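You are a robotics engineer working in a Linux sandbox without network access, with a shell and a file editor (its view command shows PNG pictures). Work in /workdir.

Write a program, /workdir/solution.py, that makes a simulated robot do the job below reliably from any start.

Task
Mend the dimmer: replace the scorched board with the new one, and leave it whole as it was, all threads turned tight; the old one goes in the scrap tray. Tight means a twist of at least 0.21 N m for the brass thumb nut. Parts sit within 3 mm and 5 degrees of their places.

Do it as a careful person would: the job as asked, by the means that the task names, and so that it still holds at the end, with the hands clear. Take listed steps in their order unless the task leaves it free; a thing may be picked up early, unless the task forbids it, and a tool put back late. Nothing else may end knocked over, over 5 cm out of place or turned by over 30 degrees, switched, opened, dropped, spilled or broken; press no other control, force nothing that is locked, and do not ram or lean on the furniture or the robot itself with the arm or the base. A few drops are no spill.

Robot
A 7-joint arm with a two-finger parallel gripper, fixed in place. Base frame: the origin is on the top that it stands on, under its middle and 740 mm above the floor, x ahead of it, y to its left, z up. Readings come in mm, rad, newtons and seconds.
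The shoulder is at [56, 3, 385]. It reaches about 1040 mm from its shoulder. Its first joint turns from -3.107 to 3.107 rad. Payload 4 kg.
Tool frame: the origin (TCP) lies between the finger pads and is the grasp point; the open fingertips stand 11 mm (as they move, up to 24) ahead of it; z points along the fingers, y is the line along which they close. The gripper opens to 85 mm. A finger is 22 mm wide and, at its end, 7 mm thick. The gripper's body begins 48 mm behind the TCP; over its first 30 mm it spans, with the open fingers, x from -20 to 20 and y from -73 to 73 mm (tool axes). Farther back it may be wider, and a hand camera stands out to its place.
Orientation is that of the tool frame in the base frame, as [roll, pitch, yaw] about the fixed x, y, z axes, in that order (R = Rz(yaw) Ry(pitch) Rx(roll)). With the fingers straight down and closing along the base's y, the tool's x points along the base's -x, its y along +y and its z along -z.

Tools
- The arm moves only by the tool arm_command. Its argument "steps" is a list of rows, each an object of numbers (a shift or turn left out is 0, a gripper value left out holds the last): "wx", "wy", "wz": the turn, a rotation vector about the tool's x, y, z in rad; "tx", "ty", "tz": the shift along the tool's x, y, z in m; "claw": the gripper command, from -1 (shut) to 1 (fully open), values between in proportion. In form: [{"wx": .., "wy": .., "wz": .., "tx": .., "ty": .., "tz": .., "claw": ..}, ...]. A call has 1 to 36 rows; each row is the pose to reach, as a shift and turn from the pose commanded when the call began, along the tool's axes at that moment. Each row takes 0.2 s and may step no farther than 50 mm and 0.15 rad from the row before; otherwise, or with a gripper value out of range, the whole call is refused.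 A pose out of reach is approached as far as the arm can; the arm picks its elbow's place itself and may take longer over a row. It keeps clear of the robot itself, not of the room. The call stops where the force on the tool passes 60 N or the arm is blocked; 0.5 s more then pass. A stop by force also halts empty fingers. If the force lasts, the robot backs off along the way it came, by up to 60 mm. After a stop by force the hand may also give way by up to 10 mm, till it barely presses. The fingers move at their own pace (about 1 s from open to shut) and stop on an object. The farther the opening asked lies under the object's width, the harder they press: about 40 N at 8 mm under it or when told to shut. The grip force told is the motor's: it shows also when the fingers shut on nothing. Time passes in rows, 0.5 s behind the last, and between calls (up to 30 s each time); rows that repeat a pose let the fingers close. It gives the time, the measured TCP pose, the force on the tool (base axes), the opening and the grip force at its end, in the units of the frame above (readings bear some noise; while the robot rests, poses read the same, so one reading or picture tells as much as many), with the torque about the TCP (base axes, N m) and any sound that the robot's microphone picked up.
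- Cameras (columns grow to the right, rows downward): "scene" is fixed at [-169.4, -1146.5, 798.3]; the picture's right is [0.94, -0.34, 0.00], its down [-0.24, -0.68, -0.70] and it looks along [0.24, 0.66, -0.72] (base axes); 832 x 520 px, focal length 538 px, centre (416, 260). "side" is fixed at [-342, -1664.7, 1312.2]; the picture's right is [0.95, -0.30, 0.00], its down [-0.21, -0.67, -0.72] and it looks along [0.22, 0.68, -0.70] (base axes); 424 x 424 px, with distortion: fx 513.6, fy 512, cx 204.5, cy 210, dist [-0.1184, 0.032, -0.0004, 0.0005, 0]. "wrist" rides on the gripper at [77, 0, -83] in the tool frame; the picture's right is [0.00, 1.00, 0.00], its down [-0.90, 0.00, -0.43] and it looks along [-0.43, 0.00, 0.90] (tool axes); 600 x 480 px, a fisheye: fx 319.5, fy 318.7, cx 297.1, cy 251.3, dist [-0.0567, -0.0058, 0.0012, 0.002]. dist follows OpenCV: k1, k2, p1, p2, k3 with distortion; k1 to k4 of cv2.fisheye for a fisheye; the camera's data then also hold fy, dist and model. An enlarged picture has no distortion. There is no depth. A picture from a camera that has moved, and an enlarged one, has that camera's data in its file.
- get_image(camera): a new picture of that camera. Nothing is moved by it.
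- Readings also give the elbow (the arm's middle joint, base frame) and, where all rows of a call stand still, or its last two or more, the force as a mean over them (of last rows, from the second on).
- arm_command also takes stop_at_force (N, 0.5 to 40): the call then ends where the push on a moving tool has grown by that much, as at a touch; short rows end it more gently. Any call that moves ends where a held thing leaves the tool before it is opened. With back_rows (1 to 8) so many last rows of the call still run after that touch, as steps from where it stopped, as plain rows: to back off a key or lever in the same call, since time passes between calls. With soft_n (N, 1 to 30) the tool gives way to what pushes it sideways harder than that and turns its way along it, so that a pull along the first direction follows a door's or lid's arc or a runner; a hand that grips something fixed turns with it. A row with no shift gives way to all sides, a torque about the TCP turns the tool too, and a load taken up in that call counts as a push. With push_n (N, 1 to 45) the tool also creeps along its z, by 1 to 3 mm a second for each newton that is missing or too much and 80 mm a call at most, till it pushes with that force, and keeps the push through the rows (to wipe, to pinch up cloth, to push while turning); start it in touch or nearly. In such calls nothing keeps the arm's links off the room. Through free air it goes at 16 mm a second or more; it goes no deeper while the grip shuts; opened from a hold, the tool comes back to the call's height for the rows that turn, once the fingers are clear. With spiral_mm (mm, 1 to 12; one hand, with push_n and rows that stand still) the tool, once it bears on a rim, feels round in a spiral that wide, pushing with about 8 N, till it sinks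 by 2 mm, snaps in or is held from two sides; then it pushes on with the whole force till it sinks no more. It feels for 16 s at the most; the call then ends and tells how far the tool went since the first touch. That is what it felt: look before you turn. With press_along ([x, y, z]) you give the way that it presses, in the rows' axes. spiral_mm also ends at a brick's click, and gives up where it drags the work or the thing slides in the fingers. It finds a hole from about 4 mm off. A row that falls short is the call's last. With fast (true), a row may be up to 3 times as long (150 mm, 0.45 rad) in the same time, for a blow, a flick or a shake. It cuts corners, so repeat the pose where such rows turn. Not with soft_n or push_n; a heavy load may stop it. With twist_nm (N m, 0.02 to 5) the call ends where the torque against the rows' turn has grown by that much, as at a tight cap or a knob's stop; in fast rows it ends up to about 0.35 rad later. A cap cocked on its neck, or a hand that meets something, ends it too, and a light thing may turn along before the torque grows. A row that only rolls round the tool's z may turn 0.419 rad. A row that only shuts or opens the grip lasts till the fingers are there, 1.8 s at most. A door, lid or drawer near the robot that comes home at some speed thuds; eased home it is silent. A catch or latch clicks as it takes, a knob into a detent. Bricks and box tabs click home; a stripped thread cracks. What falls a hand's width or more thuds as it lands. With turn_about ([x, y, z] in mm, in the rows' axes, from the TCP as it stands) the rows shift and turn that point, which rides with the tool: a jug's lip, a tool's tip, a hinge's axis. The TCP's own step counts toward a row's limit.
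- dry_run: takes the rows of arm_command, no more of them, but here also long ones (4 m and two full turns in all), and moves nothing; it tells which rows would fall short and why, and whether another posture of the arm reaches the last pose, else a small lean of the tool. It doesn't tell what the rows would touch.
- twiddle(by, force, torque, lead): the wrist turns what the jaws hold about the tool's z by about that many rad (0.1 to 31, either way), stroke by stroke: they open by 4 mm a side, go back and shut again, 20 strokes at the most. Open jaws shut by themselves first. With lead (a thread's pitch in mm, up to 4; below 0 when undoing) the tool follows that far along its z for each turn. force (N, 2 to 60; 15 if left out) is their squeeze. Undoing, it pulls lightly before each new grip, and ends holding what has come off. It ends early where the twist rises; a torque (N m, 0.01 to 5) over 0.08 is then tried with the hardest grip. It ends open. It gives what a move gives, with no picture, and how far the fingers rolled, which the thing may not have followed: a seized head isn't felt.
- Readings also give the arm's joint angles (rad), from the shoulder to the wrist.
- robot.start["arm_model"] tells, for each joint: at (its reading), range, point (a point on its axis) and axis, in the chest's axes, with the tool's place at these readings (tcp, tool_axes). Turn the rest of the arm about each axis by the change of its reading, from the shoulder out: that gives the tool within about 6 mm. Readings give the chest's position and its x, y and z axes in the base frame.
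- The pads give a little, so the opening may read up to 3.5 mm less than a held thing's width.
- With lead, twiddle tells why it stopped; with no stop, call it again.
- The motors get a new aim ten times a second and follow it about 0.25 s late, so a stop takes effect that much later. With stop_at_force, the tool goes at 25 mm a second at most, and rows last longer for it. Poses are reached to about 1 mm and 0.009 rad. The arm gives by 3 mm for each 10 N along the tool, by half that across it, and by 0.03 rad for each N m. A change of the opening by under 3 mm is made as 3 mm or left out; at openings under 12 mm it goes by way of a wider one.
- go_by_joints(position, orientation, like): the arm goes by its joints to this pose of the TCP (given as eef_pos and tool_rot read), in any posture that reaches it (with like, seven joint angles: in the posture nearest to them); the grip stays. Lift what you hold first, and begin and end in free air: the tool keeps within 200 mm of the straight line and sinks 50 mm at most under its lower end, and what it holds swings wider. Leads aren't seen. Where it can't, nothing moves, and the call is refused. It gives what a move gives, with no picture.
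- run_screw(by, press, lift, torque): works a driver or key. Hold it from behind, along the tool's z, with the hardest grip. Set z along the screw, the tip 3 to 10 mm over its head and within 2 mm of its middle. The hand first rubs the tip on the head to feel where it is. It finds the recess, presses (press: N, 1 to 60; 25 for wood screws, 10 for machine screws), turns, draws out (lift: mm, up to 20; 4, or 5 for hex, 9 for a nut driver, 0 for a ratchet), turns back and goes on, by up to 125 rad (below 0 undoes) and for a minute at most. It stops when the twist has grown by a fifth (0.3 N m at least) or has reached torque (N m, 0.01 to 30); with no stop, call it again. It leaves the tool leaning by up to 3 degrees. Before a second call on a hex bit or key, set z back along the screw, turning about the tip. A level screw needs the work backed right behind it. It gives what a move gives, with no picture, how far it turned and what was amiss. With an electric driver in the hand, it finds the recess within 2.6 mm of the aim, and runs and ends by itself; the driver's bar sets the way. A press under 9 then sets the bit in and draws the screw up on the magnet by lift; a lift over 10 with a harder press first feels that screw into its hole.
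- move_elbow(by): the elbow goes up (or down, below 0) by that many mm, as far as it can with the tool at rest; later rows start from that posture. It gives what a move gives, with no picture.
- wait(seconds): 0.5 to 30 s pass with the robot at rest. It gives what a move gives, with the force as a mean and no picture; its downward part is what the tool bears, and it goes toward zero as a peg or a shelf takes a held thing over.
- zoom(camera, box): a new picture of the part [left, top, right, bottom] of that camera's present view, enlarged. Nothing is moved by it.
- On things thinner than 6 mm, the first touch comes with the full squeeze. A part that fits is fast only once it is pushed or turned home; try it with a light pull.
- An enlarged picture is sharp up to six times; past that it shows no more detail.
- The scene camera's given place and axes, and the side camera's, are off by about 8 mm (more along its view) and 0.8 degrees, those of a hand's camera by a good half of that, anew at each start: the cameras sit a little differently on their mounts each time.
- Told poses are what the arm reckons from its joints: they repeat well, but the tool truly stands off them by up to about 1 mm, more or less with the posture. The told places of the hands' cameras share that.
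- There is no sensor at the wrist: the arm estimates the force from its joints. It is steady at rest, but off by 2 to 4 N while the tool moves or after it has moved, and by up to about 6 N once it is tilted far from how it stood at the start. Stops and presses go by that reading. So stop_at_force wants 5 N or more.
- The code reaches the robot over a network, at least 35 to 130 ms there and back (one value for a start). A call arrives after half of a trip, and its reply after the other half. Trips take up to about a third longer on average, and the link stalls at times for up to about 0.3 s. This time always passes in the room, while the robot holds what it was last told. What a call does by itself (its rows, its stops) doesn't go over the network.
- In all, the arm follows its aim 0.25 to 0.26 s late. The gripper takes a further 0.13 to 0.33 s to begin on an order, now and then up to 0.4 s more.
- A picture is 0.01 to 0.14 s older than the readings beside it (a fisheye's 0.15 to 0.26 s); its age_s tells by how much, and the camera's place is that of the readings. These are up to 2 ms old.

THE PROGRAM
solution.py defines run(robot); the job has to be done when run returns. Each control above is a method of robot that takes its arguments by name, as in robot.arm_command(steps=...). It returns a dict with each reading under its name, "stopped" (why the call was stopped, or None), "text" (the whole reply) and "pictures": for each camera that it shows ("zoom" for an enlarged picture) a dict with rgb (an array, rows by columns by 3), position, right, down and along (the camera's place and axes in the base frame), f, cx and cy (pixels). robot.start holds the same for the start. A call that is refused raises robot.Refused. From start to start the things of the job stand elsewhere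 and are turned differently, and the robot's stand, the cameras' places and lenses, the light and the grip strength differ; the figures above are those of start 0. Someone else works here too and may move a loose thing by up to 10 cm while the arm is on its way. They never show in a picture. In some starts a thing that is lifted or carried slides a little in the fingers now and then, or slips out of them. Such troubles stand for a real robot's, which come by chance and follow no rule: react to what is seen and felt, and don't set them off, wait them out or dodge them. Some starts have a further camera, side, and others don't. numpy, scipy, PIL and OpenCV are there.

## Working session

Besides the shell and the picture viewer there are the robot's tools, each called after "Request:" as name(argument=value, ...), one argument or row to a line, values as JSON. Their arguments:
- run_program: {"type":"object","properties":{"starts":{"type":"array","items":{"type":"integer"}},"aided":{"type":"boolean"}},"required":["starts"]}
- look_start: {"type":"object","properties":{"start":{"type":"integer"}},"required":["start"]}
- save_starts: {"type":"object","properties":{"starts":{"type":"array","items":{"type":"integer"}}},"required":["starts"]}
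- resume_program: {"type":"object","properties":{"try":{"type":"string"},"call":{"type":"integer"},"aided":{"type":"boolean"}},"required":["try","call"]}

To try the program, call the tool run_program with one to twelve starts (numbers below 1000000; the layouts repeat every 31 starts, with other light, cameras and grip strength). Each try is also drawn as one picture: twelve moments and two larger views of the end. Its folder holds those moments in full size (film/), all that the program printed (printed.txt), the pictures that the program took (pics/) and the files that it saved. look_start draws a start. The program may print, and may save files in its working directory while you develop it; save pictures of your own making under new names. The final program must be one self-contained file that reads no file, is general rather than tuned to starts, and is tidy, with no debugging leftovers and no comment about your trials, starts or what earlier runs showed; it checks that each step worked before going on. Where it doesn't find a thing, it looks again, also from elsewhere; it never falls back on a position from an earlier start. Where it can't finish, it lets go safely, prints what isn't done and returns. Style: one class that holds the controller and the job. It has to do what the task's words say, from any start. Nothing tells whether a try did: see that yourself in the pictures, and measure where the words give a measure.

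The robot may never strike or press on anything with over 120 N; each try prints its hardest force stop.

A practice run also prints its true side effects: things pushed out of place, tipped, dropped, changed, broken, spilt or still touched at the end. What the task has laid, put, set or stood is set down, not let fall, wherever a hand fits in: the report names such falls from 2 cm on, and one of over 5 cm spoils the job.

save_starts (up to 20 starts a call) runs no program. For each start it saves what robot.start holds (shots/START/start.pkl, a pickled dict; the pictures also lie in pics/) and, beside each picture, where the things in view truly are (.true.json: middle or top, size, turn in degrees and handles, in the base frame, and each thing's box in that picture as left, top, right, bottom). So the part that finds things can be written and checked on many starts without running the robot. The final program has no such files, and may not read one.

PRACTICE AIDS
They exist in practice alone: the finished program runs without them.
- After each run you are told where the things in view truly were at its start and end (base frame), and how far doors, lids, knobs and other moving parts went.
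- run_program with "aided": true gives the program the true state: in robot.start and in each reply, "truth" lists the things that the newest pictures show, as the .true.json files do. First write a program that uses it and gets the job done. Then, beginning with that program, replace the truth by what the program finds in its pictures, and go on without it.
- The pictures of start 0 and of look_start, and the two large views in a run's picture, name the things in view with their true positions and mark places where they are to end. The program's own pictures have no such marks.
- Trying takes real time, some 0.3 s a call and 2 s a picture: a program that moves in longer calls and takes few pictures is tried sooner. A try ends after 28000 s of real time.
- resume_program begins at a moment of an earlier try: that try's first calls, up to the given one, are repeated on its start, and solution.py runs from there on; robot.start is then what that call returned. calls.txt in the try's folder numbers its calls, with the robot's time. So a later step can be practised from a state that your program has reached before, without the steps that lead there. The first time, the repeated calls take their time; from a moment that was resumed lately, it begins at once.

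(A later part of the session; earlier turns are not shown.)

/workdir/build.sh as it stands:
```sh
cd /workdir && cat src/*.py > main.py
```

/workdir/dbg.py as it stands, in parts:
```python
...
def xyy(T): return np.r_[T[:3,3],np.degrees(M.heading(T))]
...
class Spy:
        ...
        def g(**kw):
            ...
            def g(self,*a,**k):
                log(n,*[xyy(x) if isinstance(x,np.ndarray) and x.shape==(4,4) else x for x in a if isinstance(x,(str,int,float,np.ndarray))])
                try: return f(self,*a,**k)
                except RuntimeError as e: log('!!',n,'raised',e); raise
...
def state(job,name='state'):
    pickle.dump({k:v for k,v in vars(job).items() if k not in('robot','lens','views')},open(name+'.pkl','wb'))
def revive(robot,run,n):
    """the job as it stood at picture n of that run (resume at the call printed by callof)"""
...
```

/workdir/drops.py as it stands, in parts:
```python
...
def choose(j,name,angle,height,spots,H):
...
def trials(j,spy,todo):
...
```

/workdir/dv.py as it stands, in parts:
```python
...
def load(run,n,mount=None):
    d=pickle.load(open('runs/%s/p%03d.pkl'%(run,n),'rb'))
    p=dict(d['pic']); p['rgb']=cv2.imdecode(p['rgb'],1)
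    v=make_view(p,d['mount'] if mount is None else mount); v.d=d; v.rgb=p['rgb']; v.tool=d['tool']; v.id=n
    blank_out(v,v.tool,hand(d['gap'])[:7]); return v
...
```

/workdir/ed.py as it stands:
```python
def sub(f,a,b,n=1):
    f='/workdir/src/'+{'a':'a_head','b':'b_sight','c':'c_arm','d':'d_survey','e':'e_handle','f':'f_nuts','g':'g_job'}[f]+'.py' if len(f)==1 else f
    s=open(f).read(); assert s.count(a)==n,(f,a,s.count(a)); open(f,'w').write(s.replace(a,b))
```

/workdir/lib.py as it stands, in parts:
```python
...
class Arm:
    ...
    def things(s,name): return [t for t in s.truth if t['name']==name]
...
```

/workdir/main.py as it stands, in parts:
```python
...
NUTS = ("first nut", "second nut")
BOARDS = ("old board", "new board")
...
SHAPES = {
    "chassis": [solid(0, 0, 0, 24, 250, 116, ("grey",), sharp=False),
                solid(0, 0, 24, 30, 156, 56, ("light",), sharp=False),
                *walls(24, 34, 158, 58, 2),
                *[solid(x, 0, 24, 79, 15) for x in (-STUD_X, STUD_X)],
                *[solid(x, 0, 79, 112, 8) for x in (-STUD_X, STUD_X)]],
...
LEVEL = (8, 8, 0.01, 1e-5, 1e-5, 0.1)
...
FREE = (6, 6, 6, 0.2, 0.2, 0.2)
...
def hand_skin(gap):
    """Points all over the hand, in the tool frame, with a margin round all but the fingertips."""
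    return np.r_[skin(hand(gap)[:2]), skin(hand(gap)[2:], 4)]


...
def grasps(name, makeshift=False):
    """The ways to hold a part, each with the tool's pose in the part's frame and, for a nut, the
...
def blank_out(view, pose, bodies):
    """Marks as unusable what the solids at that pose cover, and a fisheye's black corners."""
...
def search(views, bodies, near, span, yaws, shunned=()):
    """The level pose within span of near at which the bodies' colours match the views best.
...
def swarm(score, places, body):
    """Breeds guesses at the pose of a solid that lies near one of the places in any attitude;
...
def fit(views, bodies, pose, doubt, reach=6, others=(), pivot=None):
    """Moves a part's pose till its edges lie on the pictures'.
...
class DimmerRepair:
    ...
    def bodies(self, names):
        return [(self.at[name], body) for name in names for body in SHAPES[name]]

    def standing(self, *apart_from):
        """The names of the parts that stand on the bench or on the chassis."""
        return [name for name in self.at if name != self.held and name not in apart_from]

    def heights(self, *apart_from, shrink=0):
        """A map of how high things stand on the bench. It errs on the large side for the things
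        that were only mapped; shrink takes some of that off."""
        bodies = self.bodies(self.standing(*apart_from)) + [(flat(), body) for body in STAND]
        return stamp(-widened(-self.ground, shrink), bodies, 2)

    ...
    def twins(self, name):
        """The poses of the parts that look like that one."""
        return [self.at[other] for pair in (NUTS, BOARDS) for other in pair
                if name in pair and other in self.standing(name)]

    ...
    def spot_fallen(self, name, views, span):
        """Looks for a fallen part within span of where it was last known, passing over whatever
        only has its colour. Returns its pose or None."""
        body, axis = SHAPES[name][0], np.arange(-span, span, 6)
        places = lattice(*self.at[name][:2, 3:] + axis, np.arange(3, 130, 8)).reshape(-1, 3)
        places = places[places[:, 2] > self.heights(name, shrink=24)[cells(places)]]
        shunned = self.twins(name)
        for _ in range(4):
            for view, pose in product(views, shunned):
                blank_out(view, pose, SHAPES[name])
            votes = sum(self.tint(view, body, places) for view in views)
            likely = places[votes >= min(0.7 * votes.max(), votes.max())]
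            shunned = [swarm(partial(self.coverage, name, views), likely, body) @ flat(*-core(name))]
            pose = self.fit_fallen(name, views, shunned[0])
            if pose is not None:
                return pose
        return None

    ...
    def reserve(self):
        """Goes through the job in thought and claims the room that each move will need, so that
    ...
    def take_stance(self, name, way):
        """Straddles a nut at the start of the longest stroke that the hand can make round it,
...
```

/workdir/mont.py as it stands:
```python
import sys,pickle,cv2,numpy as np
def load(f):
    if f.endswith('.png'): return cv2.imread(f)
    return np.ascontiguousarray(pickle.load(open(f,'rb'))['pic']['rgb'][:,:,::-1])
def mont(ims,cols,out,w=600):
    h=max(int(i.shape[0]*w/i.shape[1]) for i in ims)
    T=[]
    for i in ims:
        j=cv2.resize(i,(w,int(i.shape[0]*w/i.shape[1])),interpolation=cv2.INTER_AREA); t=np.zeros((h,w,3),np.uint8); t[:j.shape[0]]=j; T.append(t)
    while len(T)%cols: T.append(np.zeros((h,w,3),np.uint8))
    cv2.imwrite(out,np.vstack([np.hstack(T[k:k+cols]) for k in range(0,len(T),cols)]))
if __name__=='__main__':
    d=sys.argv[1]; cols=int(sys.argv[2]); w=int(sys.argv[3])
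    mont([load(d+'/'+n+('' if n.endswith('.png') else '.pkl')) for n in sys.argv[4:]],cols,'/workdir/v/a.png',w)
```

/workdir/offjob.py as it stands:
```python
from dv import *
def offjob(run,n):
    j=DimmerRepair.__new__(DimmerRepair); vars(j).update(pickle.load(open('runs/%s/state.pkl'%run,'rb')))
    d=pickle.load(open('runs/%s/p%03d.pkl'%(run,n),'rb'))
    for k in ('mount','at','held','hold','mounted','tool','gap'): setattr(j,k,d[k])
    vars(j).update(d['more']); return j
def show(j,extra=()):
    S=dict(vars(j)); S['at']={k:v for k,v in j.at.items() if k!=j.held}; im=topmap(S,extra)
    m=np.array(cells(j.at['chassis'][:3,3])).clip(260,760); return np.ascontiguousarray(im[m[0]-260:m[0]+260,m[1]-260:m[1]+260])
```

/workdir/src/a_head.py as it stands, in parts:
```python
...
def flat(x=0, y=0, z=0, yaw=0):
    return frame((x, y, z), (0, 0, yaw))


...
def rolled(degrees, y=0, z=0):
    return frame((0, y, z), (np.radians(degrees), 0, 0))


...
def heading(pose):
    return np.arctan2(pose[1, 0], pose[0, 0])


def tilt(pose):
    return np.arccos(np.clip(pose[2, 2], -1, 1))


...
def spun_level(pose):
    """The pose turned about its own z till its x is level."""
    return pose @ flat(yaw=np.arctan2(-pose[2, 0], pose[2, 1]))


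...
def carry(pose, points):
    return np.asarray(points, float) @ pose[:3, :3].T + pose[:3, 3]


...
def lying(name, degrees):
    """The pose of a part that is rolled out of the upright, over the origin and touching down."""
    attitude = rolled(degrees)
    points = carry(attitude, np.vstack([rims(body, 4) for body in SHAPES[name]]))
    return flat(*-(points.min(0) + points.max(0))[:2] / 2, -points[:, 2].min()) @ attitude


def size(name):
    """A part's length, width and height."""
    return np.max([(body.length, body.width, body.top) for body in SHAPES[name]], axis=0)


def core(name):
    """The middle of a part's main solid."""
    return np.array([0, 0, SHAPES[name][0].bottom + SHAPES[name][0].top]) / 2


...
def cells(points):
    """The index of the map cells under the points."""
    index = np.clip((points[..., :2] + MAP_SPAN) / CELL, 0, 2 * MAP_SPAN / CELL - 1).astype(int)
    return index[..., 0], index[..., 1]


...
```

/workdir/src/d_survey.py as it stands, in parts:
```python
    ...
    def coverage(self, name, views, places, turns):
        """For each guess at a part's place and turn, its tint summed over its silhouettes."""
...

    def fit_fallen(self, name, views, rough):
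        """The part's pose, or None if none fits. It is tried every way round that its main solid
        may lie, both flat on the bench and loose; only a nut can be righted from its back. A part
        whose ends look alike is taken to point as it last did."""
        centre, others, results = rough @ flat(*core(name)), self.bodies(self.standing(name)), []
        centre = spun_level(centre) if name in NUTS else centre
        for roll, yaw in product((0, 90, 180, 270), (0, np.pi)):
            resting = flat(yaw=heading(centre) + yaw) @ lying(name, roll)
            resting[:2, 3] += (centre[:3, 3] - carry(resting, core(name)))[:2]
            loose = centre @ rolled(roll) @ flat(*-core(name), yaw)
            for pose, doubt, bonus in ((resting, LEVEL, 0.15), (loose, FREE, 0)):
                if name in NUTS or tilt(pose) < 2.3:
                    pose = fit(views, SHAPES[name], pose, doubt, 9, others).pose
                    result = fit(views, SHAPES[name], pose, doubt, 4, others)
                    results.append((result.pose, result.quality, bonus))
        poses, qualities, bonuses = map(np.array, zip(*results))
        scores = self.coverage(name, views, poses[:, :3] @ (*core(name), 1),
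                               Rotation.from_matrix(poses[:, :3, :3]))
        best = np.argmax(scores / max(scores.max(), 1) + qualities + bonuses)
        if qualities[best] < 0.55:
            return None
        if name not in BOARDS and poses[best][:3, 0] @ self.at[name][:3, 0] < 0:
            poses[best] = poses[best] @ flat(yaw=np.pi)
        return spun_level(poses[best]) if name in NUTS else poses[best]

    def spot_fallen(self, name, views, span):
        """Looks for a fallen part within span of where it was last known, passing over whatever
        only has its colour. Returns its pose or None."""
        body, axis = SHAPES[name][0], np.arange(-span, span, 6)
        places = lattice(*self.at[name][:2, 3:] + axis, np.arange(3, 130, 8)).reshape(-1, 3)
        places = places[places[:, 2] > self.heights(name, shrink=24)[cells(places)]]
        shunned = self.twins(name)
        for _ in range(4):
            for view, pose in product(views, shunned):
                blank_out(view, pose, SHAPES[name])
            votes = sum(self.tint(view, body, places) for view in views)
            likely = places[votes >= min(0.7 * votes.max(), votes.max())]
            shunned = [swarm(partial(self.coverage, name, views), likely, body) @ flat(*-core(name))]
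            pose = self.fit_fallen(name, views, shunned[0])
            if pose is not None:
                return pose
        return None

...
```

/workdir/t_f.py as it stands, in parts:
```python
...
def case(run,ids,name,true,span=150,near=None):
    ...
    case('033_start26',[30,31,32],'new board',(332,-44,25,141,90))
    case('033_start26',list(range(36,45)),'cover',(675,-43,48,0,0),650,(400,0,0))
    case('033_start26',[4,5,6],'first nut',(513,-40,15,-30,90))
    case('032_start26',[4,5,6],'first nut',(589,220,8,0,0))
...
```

```bash
cd /workdir && cat > t_w.py <<'E'
from offjob import *
import main,time
def latest(s):
    for r in sorted(glob.glob('runs/0[23]*_start%d'%s),reverse=True):
        r=r[5:]
        if int(r[:3])>31 or not os.path.exists('runs/%s/state.pkl'%r): continue
        for n in range(15,40):
            try: d=pickle.load(open('runs/%s/p%03d.pkl'%(r,n),'rb'))
            except FileNotFoundError: break
            if d.get('more',{}).get('spots'): return r,n
def summary(r,n):
    j=offjob(r,n); j.fallen=set(); j.spots={}; j.claims={}; p=j.plan; out=[]
    def plan(n,site):
        try: g,stop,goal=p(n,site)
        except RuntimeError: out.append(n+' NONE'); raise
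        out.append('%s:%s%s l%.0f y%.0f'%(n[:3],stop[:1],'M'*g.makeshift,np.degrees(np.arccos(-g.pose[2,2])),np.degrees(g.yaw))+('@%d,%d'%tuple(goal[:2,3]) if stop=='bench' else '')); return g,stop,goal
    j.plan=plan; j.reserve(); j.straddle=lambda *a:0
    for n in NUTS:
        try: g,st=j.take_stance(n,1); out.append('l%.0f s%.1f'%(np.degrees(np.arccos(-g.pose[2,2])),st))
        except RuntimeError: out.append('NO STANCE')
    return out
if __name__=='__main__':
  h0=main.hand
  for s in range(int(sys.argv[1]),31,2):
    c=latest(s)
    if not c: print(s,'none'); continue
    res=[]
    for h in (lambda g:h0(g)[:-1],h0):
        main.hand=h; main.hand_skin.cache_clear(); main.grasps.cache_clear(); res.append(summary(*c))
    print(s,c,'same' if res[0]==res[1] else [(a,b) for a,b in zip(*res) if a!=b],[a for a in res[1] if 'M' in a or 'NO' in a],flush=True)
E
(timeout 560 python t_w.py 0 > v/w0.txt 2>&1 & timeout 560 python t_w.py 1 > v/w1.txt 2>&1; wait); cat v/w0.txt v/w1.txt | sort -n
```

```text
0 none
1 ('023_start1', 19) same []
2 ('023_start2', 18) same []
3 ('023_start3', 19) same []
4 ('027_start4', 24) same []
5 ('023_start5', 19) same []
6 ('023_start6', 20) same []
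7 none
8 ('031_start8', 20) same []
9 none
10 ('030_start10', 19) same []
11 ('031_start11', 18) same []
12 ('027_start12', 24) same []
13 ('023_start13', 20) same []
14 ('027_start14', 22) same []
15 ('027_start15', 24) same []
16 ('027_start16', 23) same []
17 ('029_start17', 22) [('fir:b l0 y0@495,153', 'fir:b l0 y0@477,99'), ('sec:b l0 y0@477,99', 'sec:b l0 y0@747,-9')] []
18 ('031_start18', 21) same []
19 ('031_start19', 20) same []
20 ('031_start20', 19) same []
21 ('031_start21', 19) same []
22 ('027_start22', 22) same []
23 ('027_start23', 23) same []
24 ('030_start24', 21) same []
25 ('031_start25', 24) same []
26 ('031_start26', 21) same []
27 ('031_start27', 24) same []
28 ('031_start28', 23) same []
29 ('031_start29', 21) same []
30 ('031_start30', 20) same []
```

```bash
cd /workdir && cat > solution.py <<'E'
import sys; sys.path.insert(0,'/workdir')
import dbg, drops
def run(robot):
    j=dbg.revive(robot,'031_start26',50)
    drops.trials(j,j.robot,[('first nut',0,130,(30,10,0)),('bar',0,135,(10,8,4)),('new board',0,135,(20,25,25)),('cover',0,140,(12,8,5))])
E
python - <<'E'
from offjob import *
import drops
j=offjob('031_start26',50); j.fallen=set(); j.held=None
for name,angle,height,where in [('first nut',0,130,(30,10,0)),('bar',0,135,(10,8,4)),('new board',0,135,(20,25,25)),('cover',0,140,(12,8,5))]:
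    H=j.heights(name); p=j.at[name]; spots=[j.at['chassis']@flat(*where[:2],0,np.radians(where[2]+k)) for k in (0,180)]
    try: g,att,ok=drops.choose(j,name,angle,height,spots,H); print(name,angle,'ok',xyy(ok[0]),g.width,g.pose[:3,3],g.opening)
    except ValueError: print(name,angle,'no')
E
```

```text
first nut 0 ok [473.58 110.85   0.    46.76] 29.5 [ 0.   0.  26.5] 49.5
bar 0 ok [461.33  94.91   0.    50.76] 24 [ 0.   0.  26.5] 44
new board 0 ok [455.8  113.84   0.    71.76] 22.3 [ 0.   -2.01 33.17] 42.3
cover 0 ok [462.7   96.37   0.    51.76] 18 [  0.   0. 100.] 38
```

Request:
resume_program(
  try="031_start26",
  call=248,
  aided=true,
)

```text
start 26: the program ran to its end; ended at 1101 s after 325 calls; force stops 0; side effects: none; picture: runs/038_start26/film.png
truly, at the start (base frame, mm): dimmer chassis middle [459.0, 83.0, 57.0], turned 47.0 degrees; new board middle [234.0, 157.0, 24.0], turned 123.0 degrees; vented cover middle [459.0, 83.0, 72.0], turned 47.0 degrees; brass thumb nut middle [395.0, 15.0, 103.0], turned 47.0 degrees; brass thumb nut middle [523.0, 152.0, 103.0], turned 47.0 degrees; scrap top [747.0, 119.0, 4.0], turned 3.0 degrees; scrap tray middle [747.0, 119.0, 13.0], turned 3.0 degrees
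truly, at the end (base frame, mm): dimmer chassis middle [459.0, 83.0, 57.0], turned 47.0 degrees; new board middle [205.0, 226.0, 24.0], turned -120.0 degrees; orange retaining bar middle [421.0, 208.0, 6.0], turned 40.0 degrees; vented cover middle [674.0, -43.0, 48.0], turned 0.0 degrees; brass thumb nut middle [489.0, 136.0, 45.0], turned 141.0 degrees; brass thumb nut middle [602.0, 227.0, 8.0], turned 158.0 degrees; scorched board middle [747.0, 119.0, 28.0], turned 3.0 degrees; scrap top [747.0, 119.0, 4.0], turned 3.0 degrees; scrap tray middle [747.0, 119.0, 13.0], turned 3.0 degrees
('first nut', 0, 130, (30, 10, 0)) True 118
('bar', 0, 135, (10, 8, 4)) True 184
('new board', 0, 135, (20, 25, 25)) True 256
('cover', 0, 140, (12, 8, 5)) True 323
```

```bash
cd /workdir && grep -E 'DROP|FOUND|lowered|!!|leant|thud|REFUS|locate|pick' runs/038_start26/log.txt | cut -c1-220; grep 'fit p009 nut' runs/038_start26/log.txt | head -3;  python dv.py 038_start26 3 500 4 5 6 7 8 9
```

```text
[   3] DROP first nut 0 130 (30, 10, 0)
[   3] locate first nut
[   6] pick first nut
[  23]   #19 arm_com 1  t 503.4 [473.9, 111.2, 156.7] F [-0.4, 0.0, 0.3] gap 64.4 0.0 q [ 0.41  0.64  0.21  1.9  -0.2   0.63 -0.82] ['heard: thud']
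[  26] locate first nut
[  26] locate_fallen first nut
[ 197] FOUND first nut [314.64 243.25   8.  ] yaw 139 tilt 0 | truth ([313.0, 244.0, 8.0], -64.0, 0)
[ 197] pick first nut
[ 220] lowered first nut 0 True gap 0.1 [603. 225.   0.   0.]
[ 223] FOUND first nut [603. 225.   8.] yaw 0 tilt 0 | truth ([602.0, 227.0, 8.0], 158.0, 0)
[ 223] DROP bar 0 135 (10, 8, 4)
[ 223] locate bar
[ 228] pick bar
[ 244] locate bar
[ 244] locate_fallen bar
[ 285] FOUND bar [376.97 153.97   5.87] yaw 53 tilt 0 | truth ([376.0, 155.0, 6.0], 53.0, 180)
[ 285] pick bar
[ 303] lowered bar 0 True gap -0.1 [423. 207.   0.  40.]
[ 306] FOUND bar [423.  207.    5.9] yaw 40 tilt 0 | truth ([421.0, 208.0, 6.0], 40.0, 180)
[ 306] DROP new board 0 135 (20, 25, 25)
[ 306] locate new board
[ 310] pick new board
[ 329] locate new board
[ 329] locate_fallen new board
[ 383] FOUND new board [451.19 110.66  58.47] yaw 108 tilt 0 | truth ([450.0, 112.0, 59.0], 108.0, 0)
[ 383] pick new board
[ 414] lowered new board 0 True gap -0.7 [ 207.  225.    0. -120.]
[ 416] FOUND new board [207.   225.    23.75] yaw -120 tilt 0 | truth ([205.0, 226.0, 24.0], -120.0, 0)
[ 416] DROP cover 0 140 (12, 8, 5)
[ 416] locate cover
[ 422] pick cover
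[ 438] locate cover
[ 438] locate_fallen cover
[ 486] FOUND cover [444.85 106.51  82.35] yaw 47 tilt 20 | truth ([443.0, 107.0, 83.0], 47.0, 19)
[ 486] pick cover
[ 513] lowered cover 0 True gap -0.8 [675. -45.   0.   0.]
[ 516] FOUND cover [675.  -45.   47.5] yaw 0 tilt 0 | truth ([674.0, -43.0, 48.0], 0.0, 0)
```

View /workdir/v/a.png

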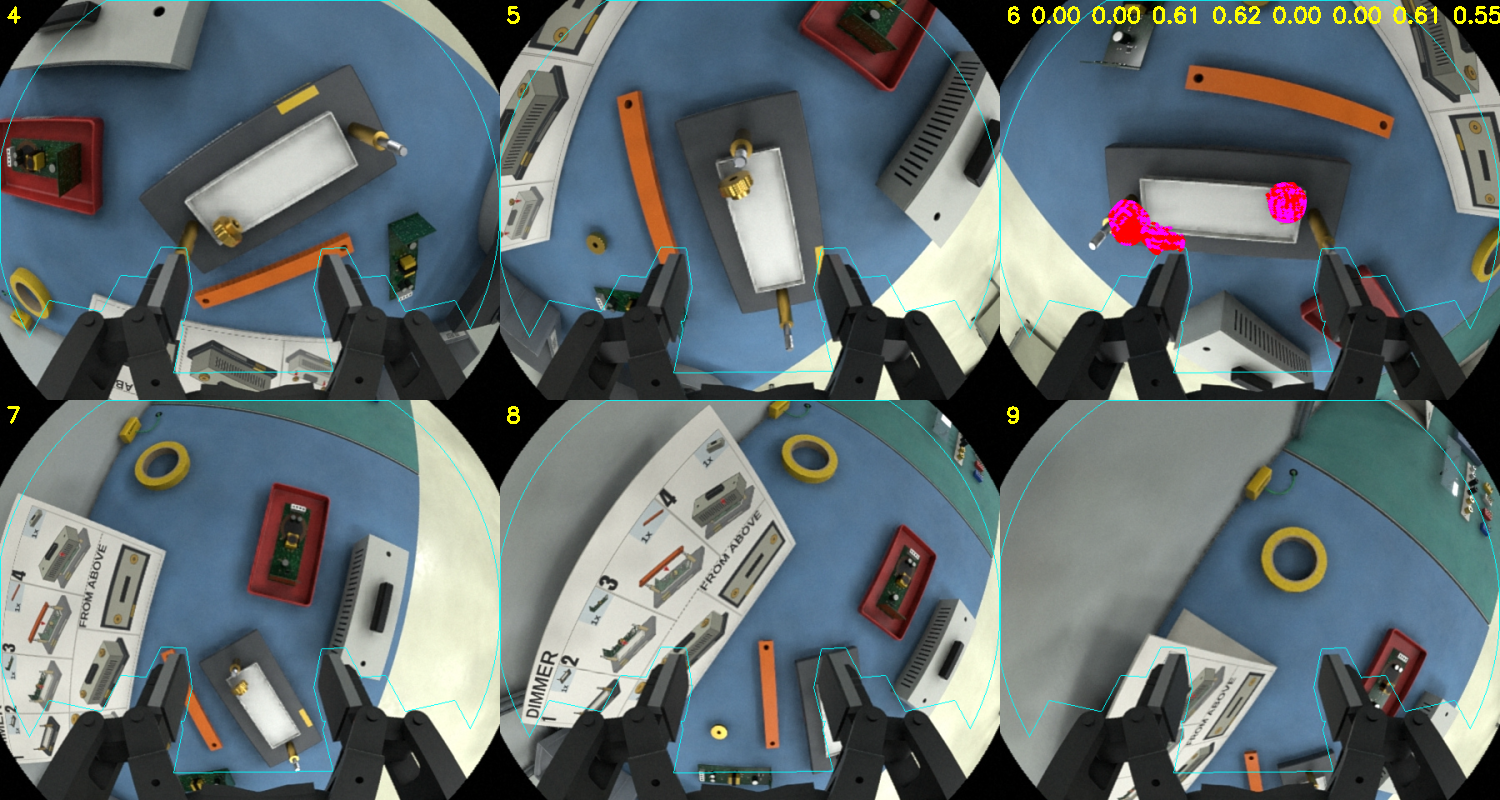

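```bash
cd /workdir && cat > t_f2.py <<'E'
from t_f import *
import glob
run='038_start26'
V,p=case(run,[4,5,6],'first nut',(489,136,45))
E
python t_f2.py; grep ' fit p006' runs/038_start26/log.txt | head -32 | cut -c1-100; grep ' fit p015' runs/038_start26/log.txt | awk '{print $6,$7,$8,$9,$10,$11,$12,$13}' | sort -r | head -5; sed -n '/locate_fallen first nut/,/FOUND/p' runs/038_start26/log.txt | grep ' fit' | awk '{print $3,$4}' | uniq -c | awk '{print $3}' | uniq -c
```

```text
   cand [489. 134.  41.] 153 1s
   cand [457.   9.  27.] 173 5s
   cand [464.  14.  34.] 30 9s
   cand [401.  23.  64.] 82 13s
038_start26 [4, 5, 6] first nut 16.0s rounds [4] None true (489, 136, 45)
      truth [([487.0, 134.0, 45.0], 147.0, 90), ([313.0, 244.0, 8.0], -64.0, 0)]
[  37]  fit p006 nut  q 0.00 n 0 [489.18 134.27   0.   163.54] change [0. 0. 0. 0. 0. 0.]
[  37]  fit p006 nut  q 0.00 n 0 [489.18 134.27   0.   163.54] change [0. 0. 0. 0. 0. 0.]
[  37]  fit p006 nut  q 0.55 n 272 [492.79 134.    50.55 167.17] change [-3.53  3.67  1.29 -5.91 10.
[  38]  fit p006 nut  q 0.49 n 278 [490.54 132.57  52.13 167.3 ] change [ 2.12 -1.26 -1.87  1.6   0.
[  38]  fit p006 nut  q 0.00 n 0 [489.18 134.27   0.   -16.46] change [-0.  0.  0.  0.  0.  0.]
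[  38]  fit p006 nut  q 0.00 n 0 [489.18 134.27   0.   -16.46] change [-0.  0.  0.  0.  0.  0.]
[  38]  fit p006 nut  q 0.53 n 284 [490.38 135.74  51.28 -16.43] change [ 0.73 -4.82  0.88  1.8  -0.
[  38]  fit p006 nut  q 0.50 n 284 [490.93 135.3   51.92 -15.26] change [ 0.65  0.05 -0.7   0.45 -3.
[  38]  fit p006 nut  q 0.00 n 0 [486.15 124.01  14.3  163.54] change [0. 0. 0. 0. 0. 0.]
[  38]  fit p006 nut  q 0.00 n 0 [486.15 124.01  14.3  163.54] change [0. 0. 0. 0. 0. 0.]
[  38]  fit p006 nut  q 0.43 n 249 [ 489.07  150.41   43.13 -179.  ] change [  4.69   1.97  -4.84  -
[  38]  fit p006 nut  q 0.52 n 259 [ 489.79  147.25   48.74 -179.92] change [-1.26 -6.3   0.88  1.61
[  38]  fit p006 nut  q 0.00 n 0 [492.22 144.53  14.3  -16.46] change [-0.  0.  0.  0.  0.  0.]
[  38]  fit p006 nut  q 0.00 n 0 [492.22 144.53  14.3  -16.46] change [-0.  0.  0.  0.  0.  0.]
[  39]  fit p006 nut  q 0.43 n 249 [489.09 150.41  43.17   0.72] change [-4.66 -1.93 -4.86  5.77 18.
[  39]  fit p006 nut  q 0.53 n 258 [489.75 147.3   47.83  -0.84] change [ 1.12  5.4   1.2  -4.18 -1.
[  39]  fit p006 nut  q 0.00 n 0 [489.18 134.27  16.   163.54] change [ 0.  0.  0.  0.  0. -0.]
[  39]  fit p006 nut  q 0.00 n 0 [489.18 134.27  16.   163.54] change [ 0.  0.  0.  0.  0. -0.]
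[  39]  fit p006 nut  q 0.52 n 217 [492.71 141.77  30.07 161.9 ] change [-1.25 -4.8  -1.64  2.2   4.
[  39]  fit p006 nut  q 0.53 n 217 [492.63 141.74  30.12 161.55] change [ 0.06  0.04  0.06  0.24 -0.
[  39]  fit p006 nut  q 0.00 n 0 [489.18 134.27  16.   -16.46] change [-0.  0.  0.  0.  0. -0.]
[  39]  fit p006 nut  q 0.00 n 0 [489.18 134.27  16.   -16.46] change [-0.  0.  0.  0.  0. -0.]
[  39]  fit p006 nut  q 0.52 n 217 [492.74 141.76  30.06 -18.  ] change [ 1.28  4.8  -1.65 -2.17 -4.
[  40]  fit p006 nut  q 0.52 n 217 [492.69 141.74  30.11 -18.21] change [-0.04 -0.02  0.06 -0.24  0.
[  40]  fit p006 nut  q 0.00 n 0 [492.22 144.53  14.3  163.54] change [ 0.  0.  0.  0. -0. -0.]
[  40]  fit p006 nut  q 0.00 n 0 [492.22 144.53  14.3  163.54] change [ 0.  0.  0.  0. -0. -0.]
[  40]  fit p006 nut  q 0.48 n 239 [488.41 128.88  36.23 166.69] change [ -0.79  -2.49   4.31 -25.37
[  40]  fit p006 nut  q 0.54 n 233 [488.87 130.38  36.31 166.89] change [-0.1  -1.    1.21 -4.49  0.
[  40]  fit p006 nut  q 0.00 n 0 [486.15 124.01  14.3  -16.46] change [-0.  0.  0.  0. -0. -0.]
[  40]  fit p006 nut  q 0.00 n 0 [486.15 124.01  14.3  -16.46] change [-0.  0.  0.  0. -0. -0.]
[  40]  fit p006 nut  q 0.48 n 239 [488.45 128.89  36.24 -13.04] change [ 0.82  2.49  4.33 25.41 -3.
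[  41]  fit p006 nut  q 0.54 n 233 [488.85 130.48  36.58 -12.92] change [ 0.05  0.85  1.43  4.38 -0.
q 0.75 n 196 [240.08 150.21 16.72 40.02]
q 0.74 n 189 [ 240.04 150.06 16.66
q 0.63 n 151 [222.83 159.42 14.3 41.17]
q 0.62 n 316 [746.73 117.02 7.12 -22.96]
q 0.61 n 310 [746.75 116.86 7.05 156.85]
      1 p006
      1 p015
      1 p018
      1 p021
      1 p024
```

```bash
cd /workdir && python - <<'E'
s=open('src/d_survey.py').read()
a=s.index('    def fit_fallen'); b=s.index('    def spot_fallen')
new='''    def attitudes(self, name, rough, heights):
        """Every way round that a part may lie where its main solid roughly is, both flat on what
        is below and loose, each with its doubt and a bonus. Only a nut is righted from its back."""
        centre = rough @ flat(*core(name))
        x, y, _ = place = centre[:3, 3]
        for roll, yaw in product((0, 90, 180, 270), np.radians(range(0, 181, 26 if name in NUTS else 180))):
            resting = flat(x, y, heights[cells(place)], heading(centre) + yaw) @ lying(name, roll)
            resting[:2, 3] += (place - carry(resting, core(name)))[:2]
            loose = centre @ flat(yaw=yaw) @ rolled(roll) @ flat(*-core(name))
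            for pose, doubt, bonus in ((resting, LEVEL, 0.15), (loose, FREE, 0)):
                if name in NUTS or tilt(pose) < 2.3:
                    yield pose, doubt, bonus

    def fit_fallen(self, name, views, rough):
        """The pose of a fallen part, or None if none fits clear of the other things. A part whose
        ends look alike is taken to point as it last did."""
        heights, others = self.heights(name, shrink=24), self.bodies(self.standing(name))
        poses, merits = [], []
        for pose, doubt, bonus in self.attitudes(name, rough, heights):
            pose = fit(views, SHAPES[name], pose, doubt, 9, others).pose
            result = fit(views, SHAPES[name], pose, doubt, 4, others)
            inner = carry(result.pose, (0, 0, 0.75 * size(name)[2]))
            if result.quality > 0.55 and inner[2] > heights[cells(inner)]:
                poses.append(result.pose)
                merits.append(result.quality + bonus)
        if not poses:
            return None
        centres = poses @ flat(*core(name))
        scores = self.coverage(name, views, centres[:, :3, 3], Rotation.from_matrix(centres[:, :3, :3]))
        pose = poses[np.argmax(scores / max(scores.max(), 1) + merits)]
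        if name not in BOARDS and pose[:3, 0] @ self.at[name][:3, 0] < 0:
            pose = pose @ flat(yaw=np.pi)
        return spun_level(pose) if name in NUTS else pose

'''
open('src/d_survey.py','w').write(s[:a]+new+s[b:])
s=open('t_f.py').read()
s=s.replace("if __name__=='__main__':\n","if __name__=='__main__':\n    case('038_start26',[4,5,6],'first nut',(489,136,45))\n    case('038_start26',list(range(7,16)),'first nut',(489,136,45),650)\n")
s=s.replace("    case('033_start26',list(range(36,45)),'cover',(675,-43,48,0,0),650,(400,0,0))\n","")
open('t_f.py','w').write(s)
E
sh build.sh; timeout 570 python t_f.py
```

```text
   cand [489. 134.  41.] 153 1s
038_start26 [4, 5, 6] first nut 21.0s rounds [1] (array([487.7, 133.1,  44.3]), 'yaw 148 tilt 90') true (489, 136, 45)
      truth [([487.0, 134.0, 45.0], 147.0, 90), ([313.0, 244.0, 8.0], -64.0, 0)]
   cand [747. 118.  25.] 149 3s
038_start26 [7, 8, 9, 10, 11, 12, 13, 14, 15] first nut 58.7s rounds [1] (array([745.7, 113. ,  29.6]), 'yaw 93 tilt 103') true (489, 136, 45)
      truth [([487.0, 134.0, 45.0], 147.0, 90), ([313.0, 244.0, 8.0], -64.0, 0)]
   cand [600.  -0.  45.] 60 4s
029_start17 [87, 90, 95] cover 14.4s rounds [1] (array([586. ,  -1.3,  51.6]), 'yaw 92 tilt 64') true (0, 0, 0)
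      truth [([587.0, -1.0, 58.0], 92.0, 67)]
   cand [298. 320.   5.] 73 2s
030_start24 [87, 90, 93] bar 10.8s rounds [1] (array([297.5, 319.2,  12. ]), 'yaw 1 tilt 90') true (0, 0, 0)
      truth [([299.0, 319.0, 12.0], 1.0, 90)]
   cand [346. -29.  23.] 88 3s
033_start26 [30, 31, 32] new board 18.5s rounds [1] (array([332.1, -45.2,  25.1]), 'yaw 141 tilt 90') true (332, -44, 25, 141, 90)
      truth [([332.0, -44.0, 25.0], 141.0, 90), ([747.0, 119.0, 28.0], 3.0, 0)]
   cand [458.   2.  24.] 121 1s
   cand [513. -43.  15.] 99 24s
033_start26 [4, 5, 6] first nut 50.3s rounds [2] (array([513.7, -41.8,  14.3]), 'yaw -30 tilt 90') true (513, -40, 15, -30, 90)
      truth [([513.0, -40.0, 15.0], -30.0, 90), ([313.0, 244.0, 8.0], -64.0, 0)]
   cand [590. 219.  12.] 165 1s
032_start26 [4, 5, 6] first nut 25.7s rounds [1] (array([590.1, 218.6,   8. ]), 'yaw 95 tilt 0') true (589, 220, 8, 0, 0)
      truth [([589.0, 220.0, 8.0], 136.0, 0), ([313.0, 244.0, 8.0], -64.0, 0)]
   cand [386. 248.   9.] 4 1s
032_start26 [17, 18, 19] bar 9.4s rounds [1] (array([388.1, 249.4,   5.9]), 'yaw 40 tilt 0') true (387, 250, 6, 40, 180)
      truth [([387.0, 250.0, 6.0], 40.0, 180)]
```

```bash
cd /workdir && python - <<'E'
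from ed import sub
sub('d','''        shunned = self.twins(name)
        for _ in range(4):
            for view, pose in product(views, shunned):
                blank_out(view, pose, SHAPES[name])
''','''        shunned = [item for item in self.bodies(self.standing(name)) if item[1].colours == body.colours]
        for _ in range(4):
            for view, (pose, lookalike) in product(views, shunned):
                blank_out(view, pose, [lookalike])
''')
sub('d','''            shunned = [swarm(partial(self.coverage, name, views), likely, body) @ flat(*-core(name))]
            pose = self.fit_fallen(name, views, shunned[0])
            if pose is not None:
                return pose
''','''            rough = swarm(partial(self.coverage, name, views), likely, body) @ flat(*-core(name))
            pose, shunned = self.fit_fallen(name, views, rough), [(rough, body)]
            if pose is not None:
                return pose
''')
sub('d','item[1].colours == body.colours]','item[1].colours[:1] == body.colours[:1]]')
s=open('t_f.py').read()
s=s[:s.index("if __name__")]+'''if __name__=='__main__':
    case('038_start26',list(range(7,16)),'first nut',(489,136,45),650)
    import re
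    L=open('runs/038_start26/log.txt').read()
    for name in ('cover','new board','bar'):
        n=int(re.search(r'fit p(\\d+)',L[L.index('locate_fallen '+name):]).group(1)); case('038_start26',[n-2,n-1,n],name,0)
    case('029_start17',[87,90,95],'cover',(0,0,0))
'''
open('t_f.py','w').write(s)
E
sh build.sh; timeout 570 python t_f.py
```

```text
   cand [456.   7.  26.] 136 4s
   cand [492. 136.  39.] 170 60s
038_start26 [7, 8, 9, 10, 11, 12, 13, 14, 15] first nut 113.9s rounds [2] (array([488.4, 133.7,  44.3]), 'yaw 146 tilt 90') true (489, 136, 45)
      truth [([487.0, 134.0, 45.0], 147.0, 90), ([313.0, 244.0, 8.0], -64.0, 0)]
   cand [447. 105.  74.] 28 5s
038_start26 [59, 60, 61] cover 15.2s rounds [1] (array([445.5, 106.7,  87.4]), 'yaw 47 tilt 26') true 0
      truth [([443.0, 107.0, 83.0], 47.0, 19)]
   cand [451. 112.  32.] 1 4s
038_start26 [45, 46, 47] new board 19.9s rounds [1] (array([451.2, 110.7,  57.8]), 'yaw 108 tilt 0') true 0
      truth [([450.0, 112.0, 59.0], 108.0, 0), ([747.0, 119.0, 28.0], 3.0, 0)]
   cand [379. 156.  10.] 173 1s
038_start26 [32, 33, 34] bar 10.5s rounds [1] (array([376.8, 153.8,   5.9]), 'yaw 53 tilt 0') true 0
      truth [([376.0, 155.0, 6.0], 53.0, 180)]
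   cand [600.   4.  39.] 61 4s
029_start17 [87, 90, 95] cover 14.4s rounds [1] (array([607.9,   0.2,  49. ]), 'yaw 92 tilt 113') true (0, 0, 0)
      truth [([587.0, -1.0, 58.0], 92.0, 67)]
```

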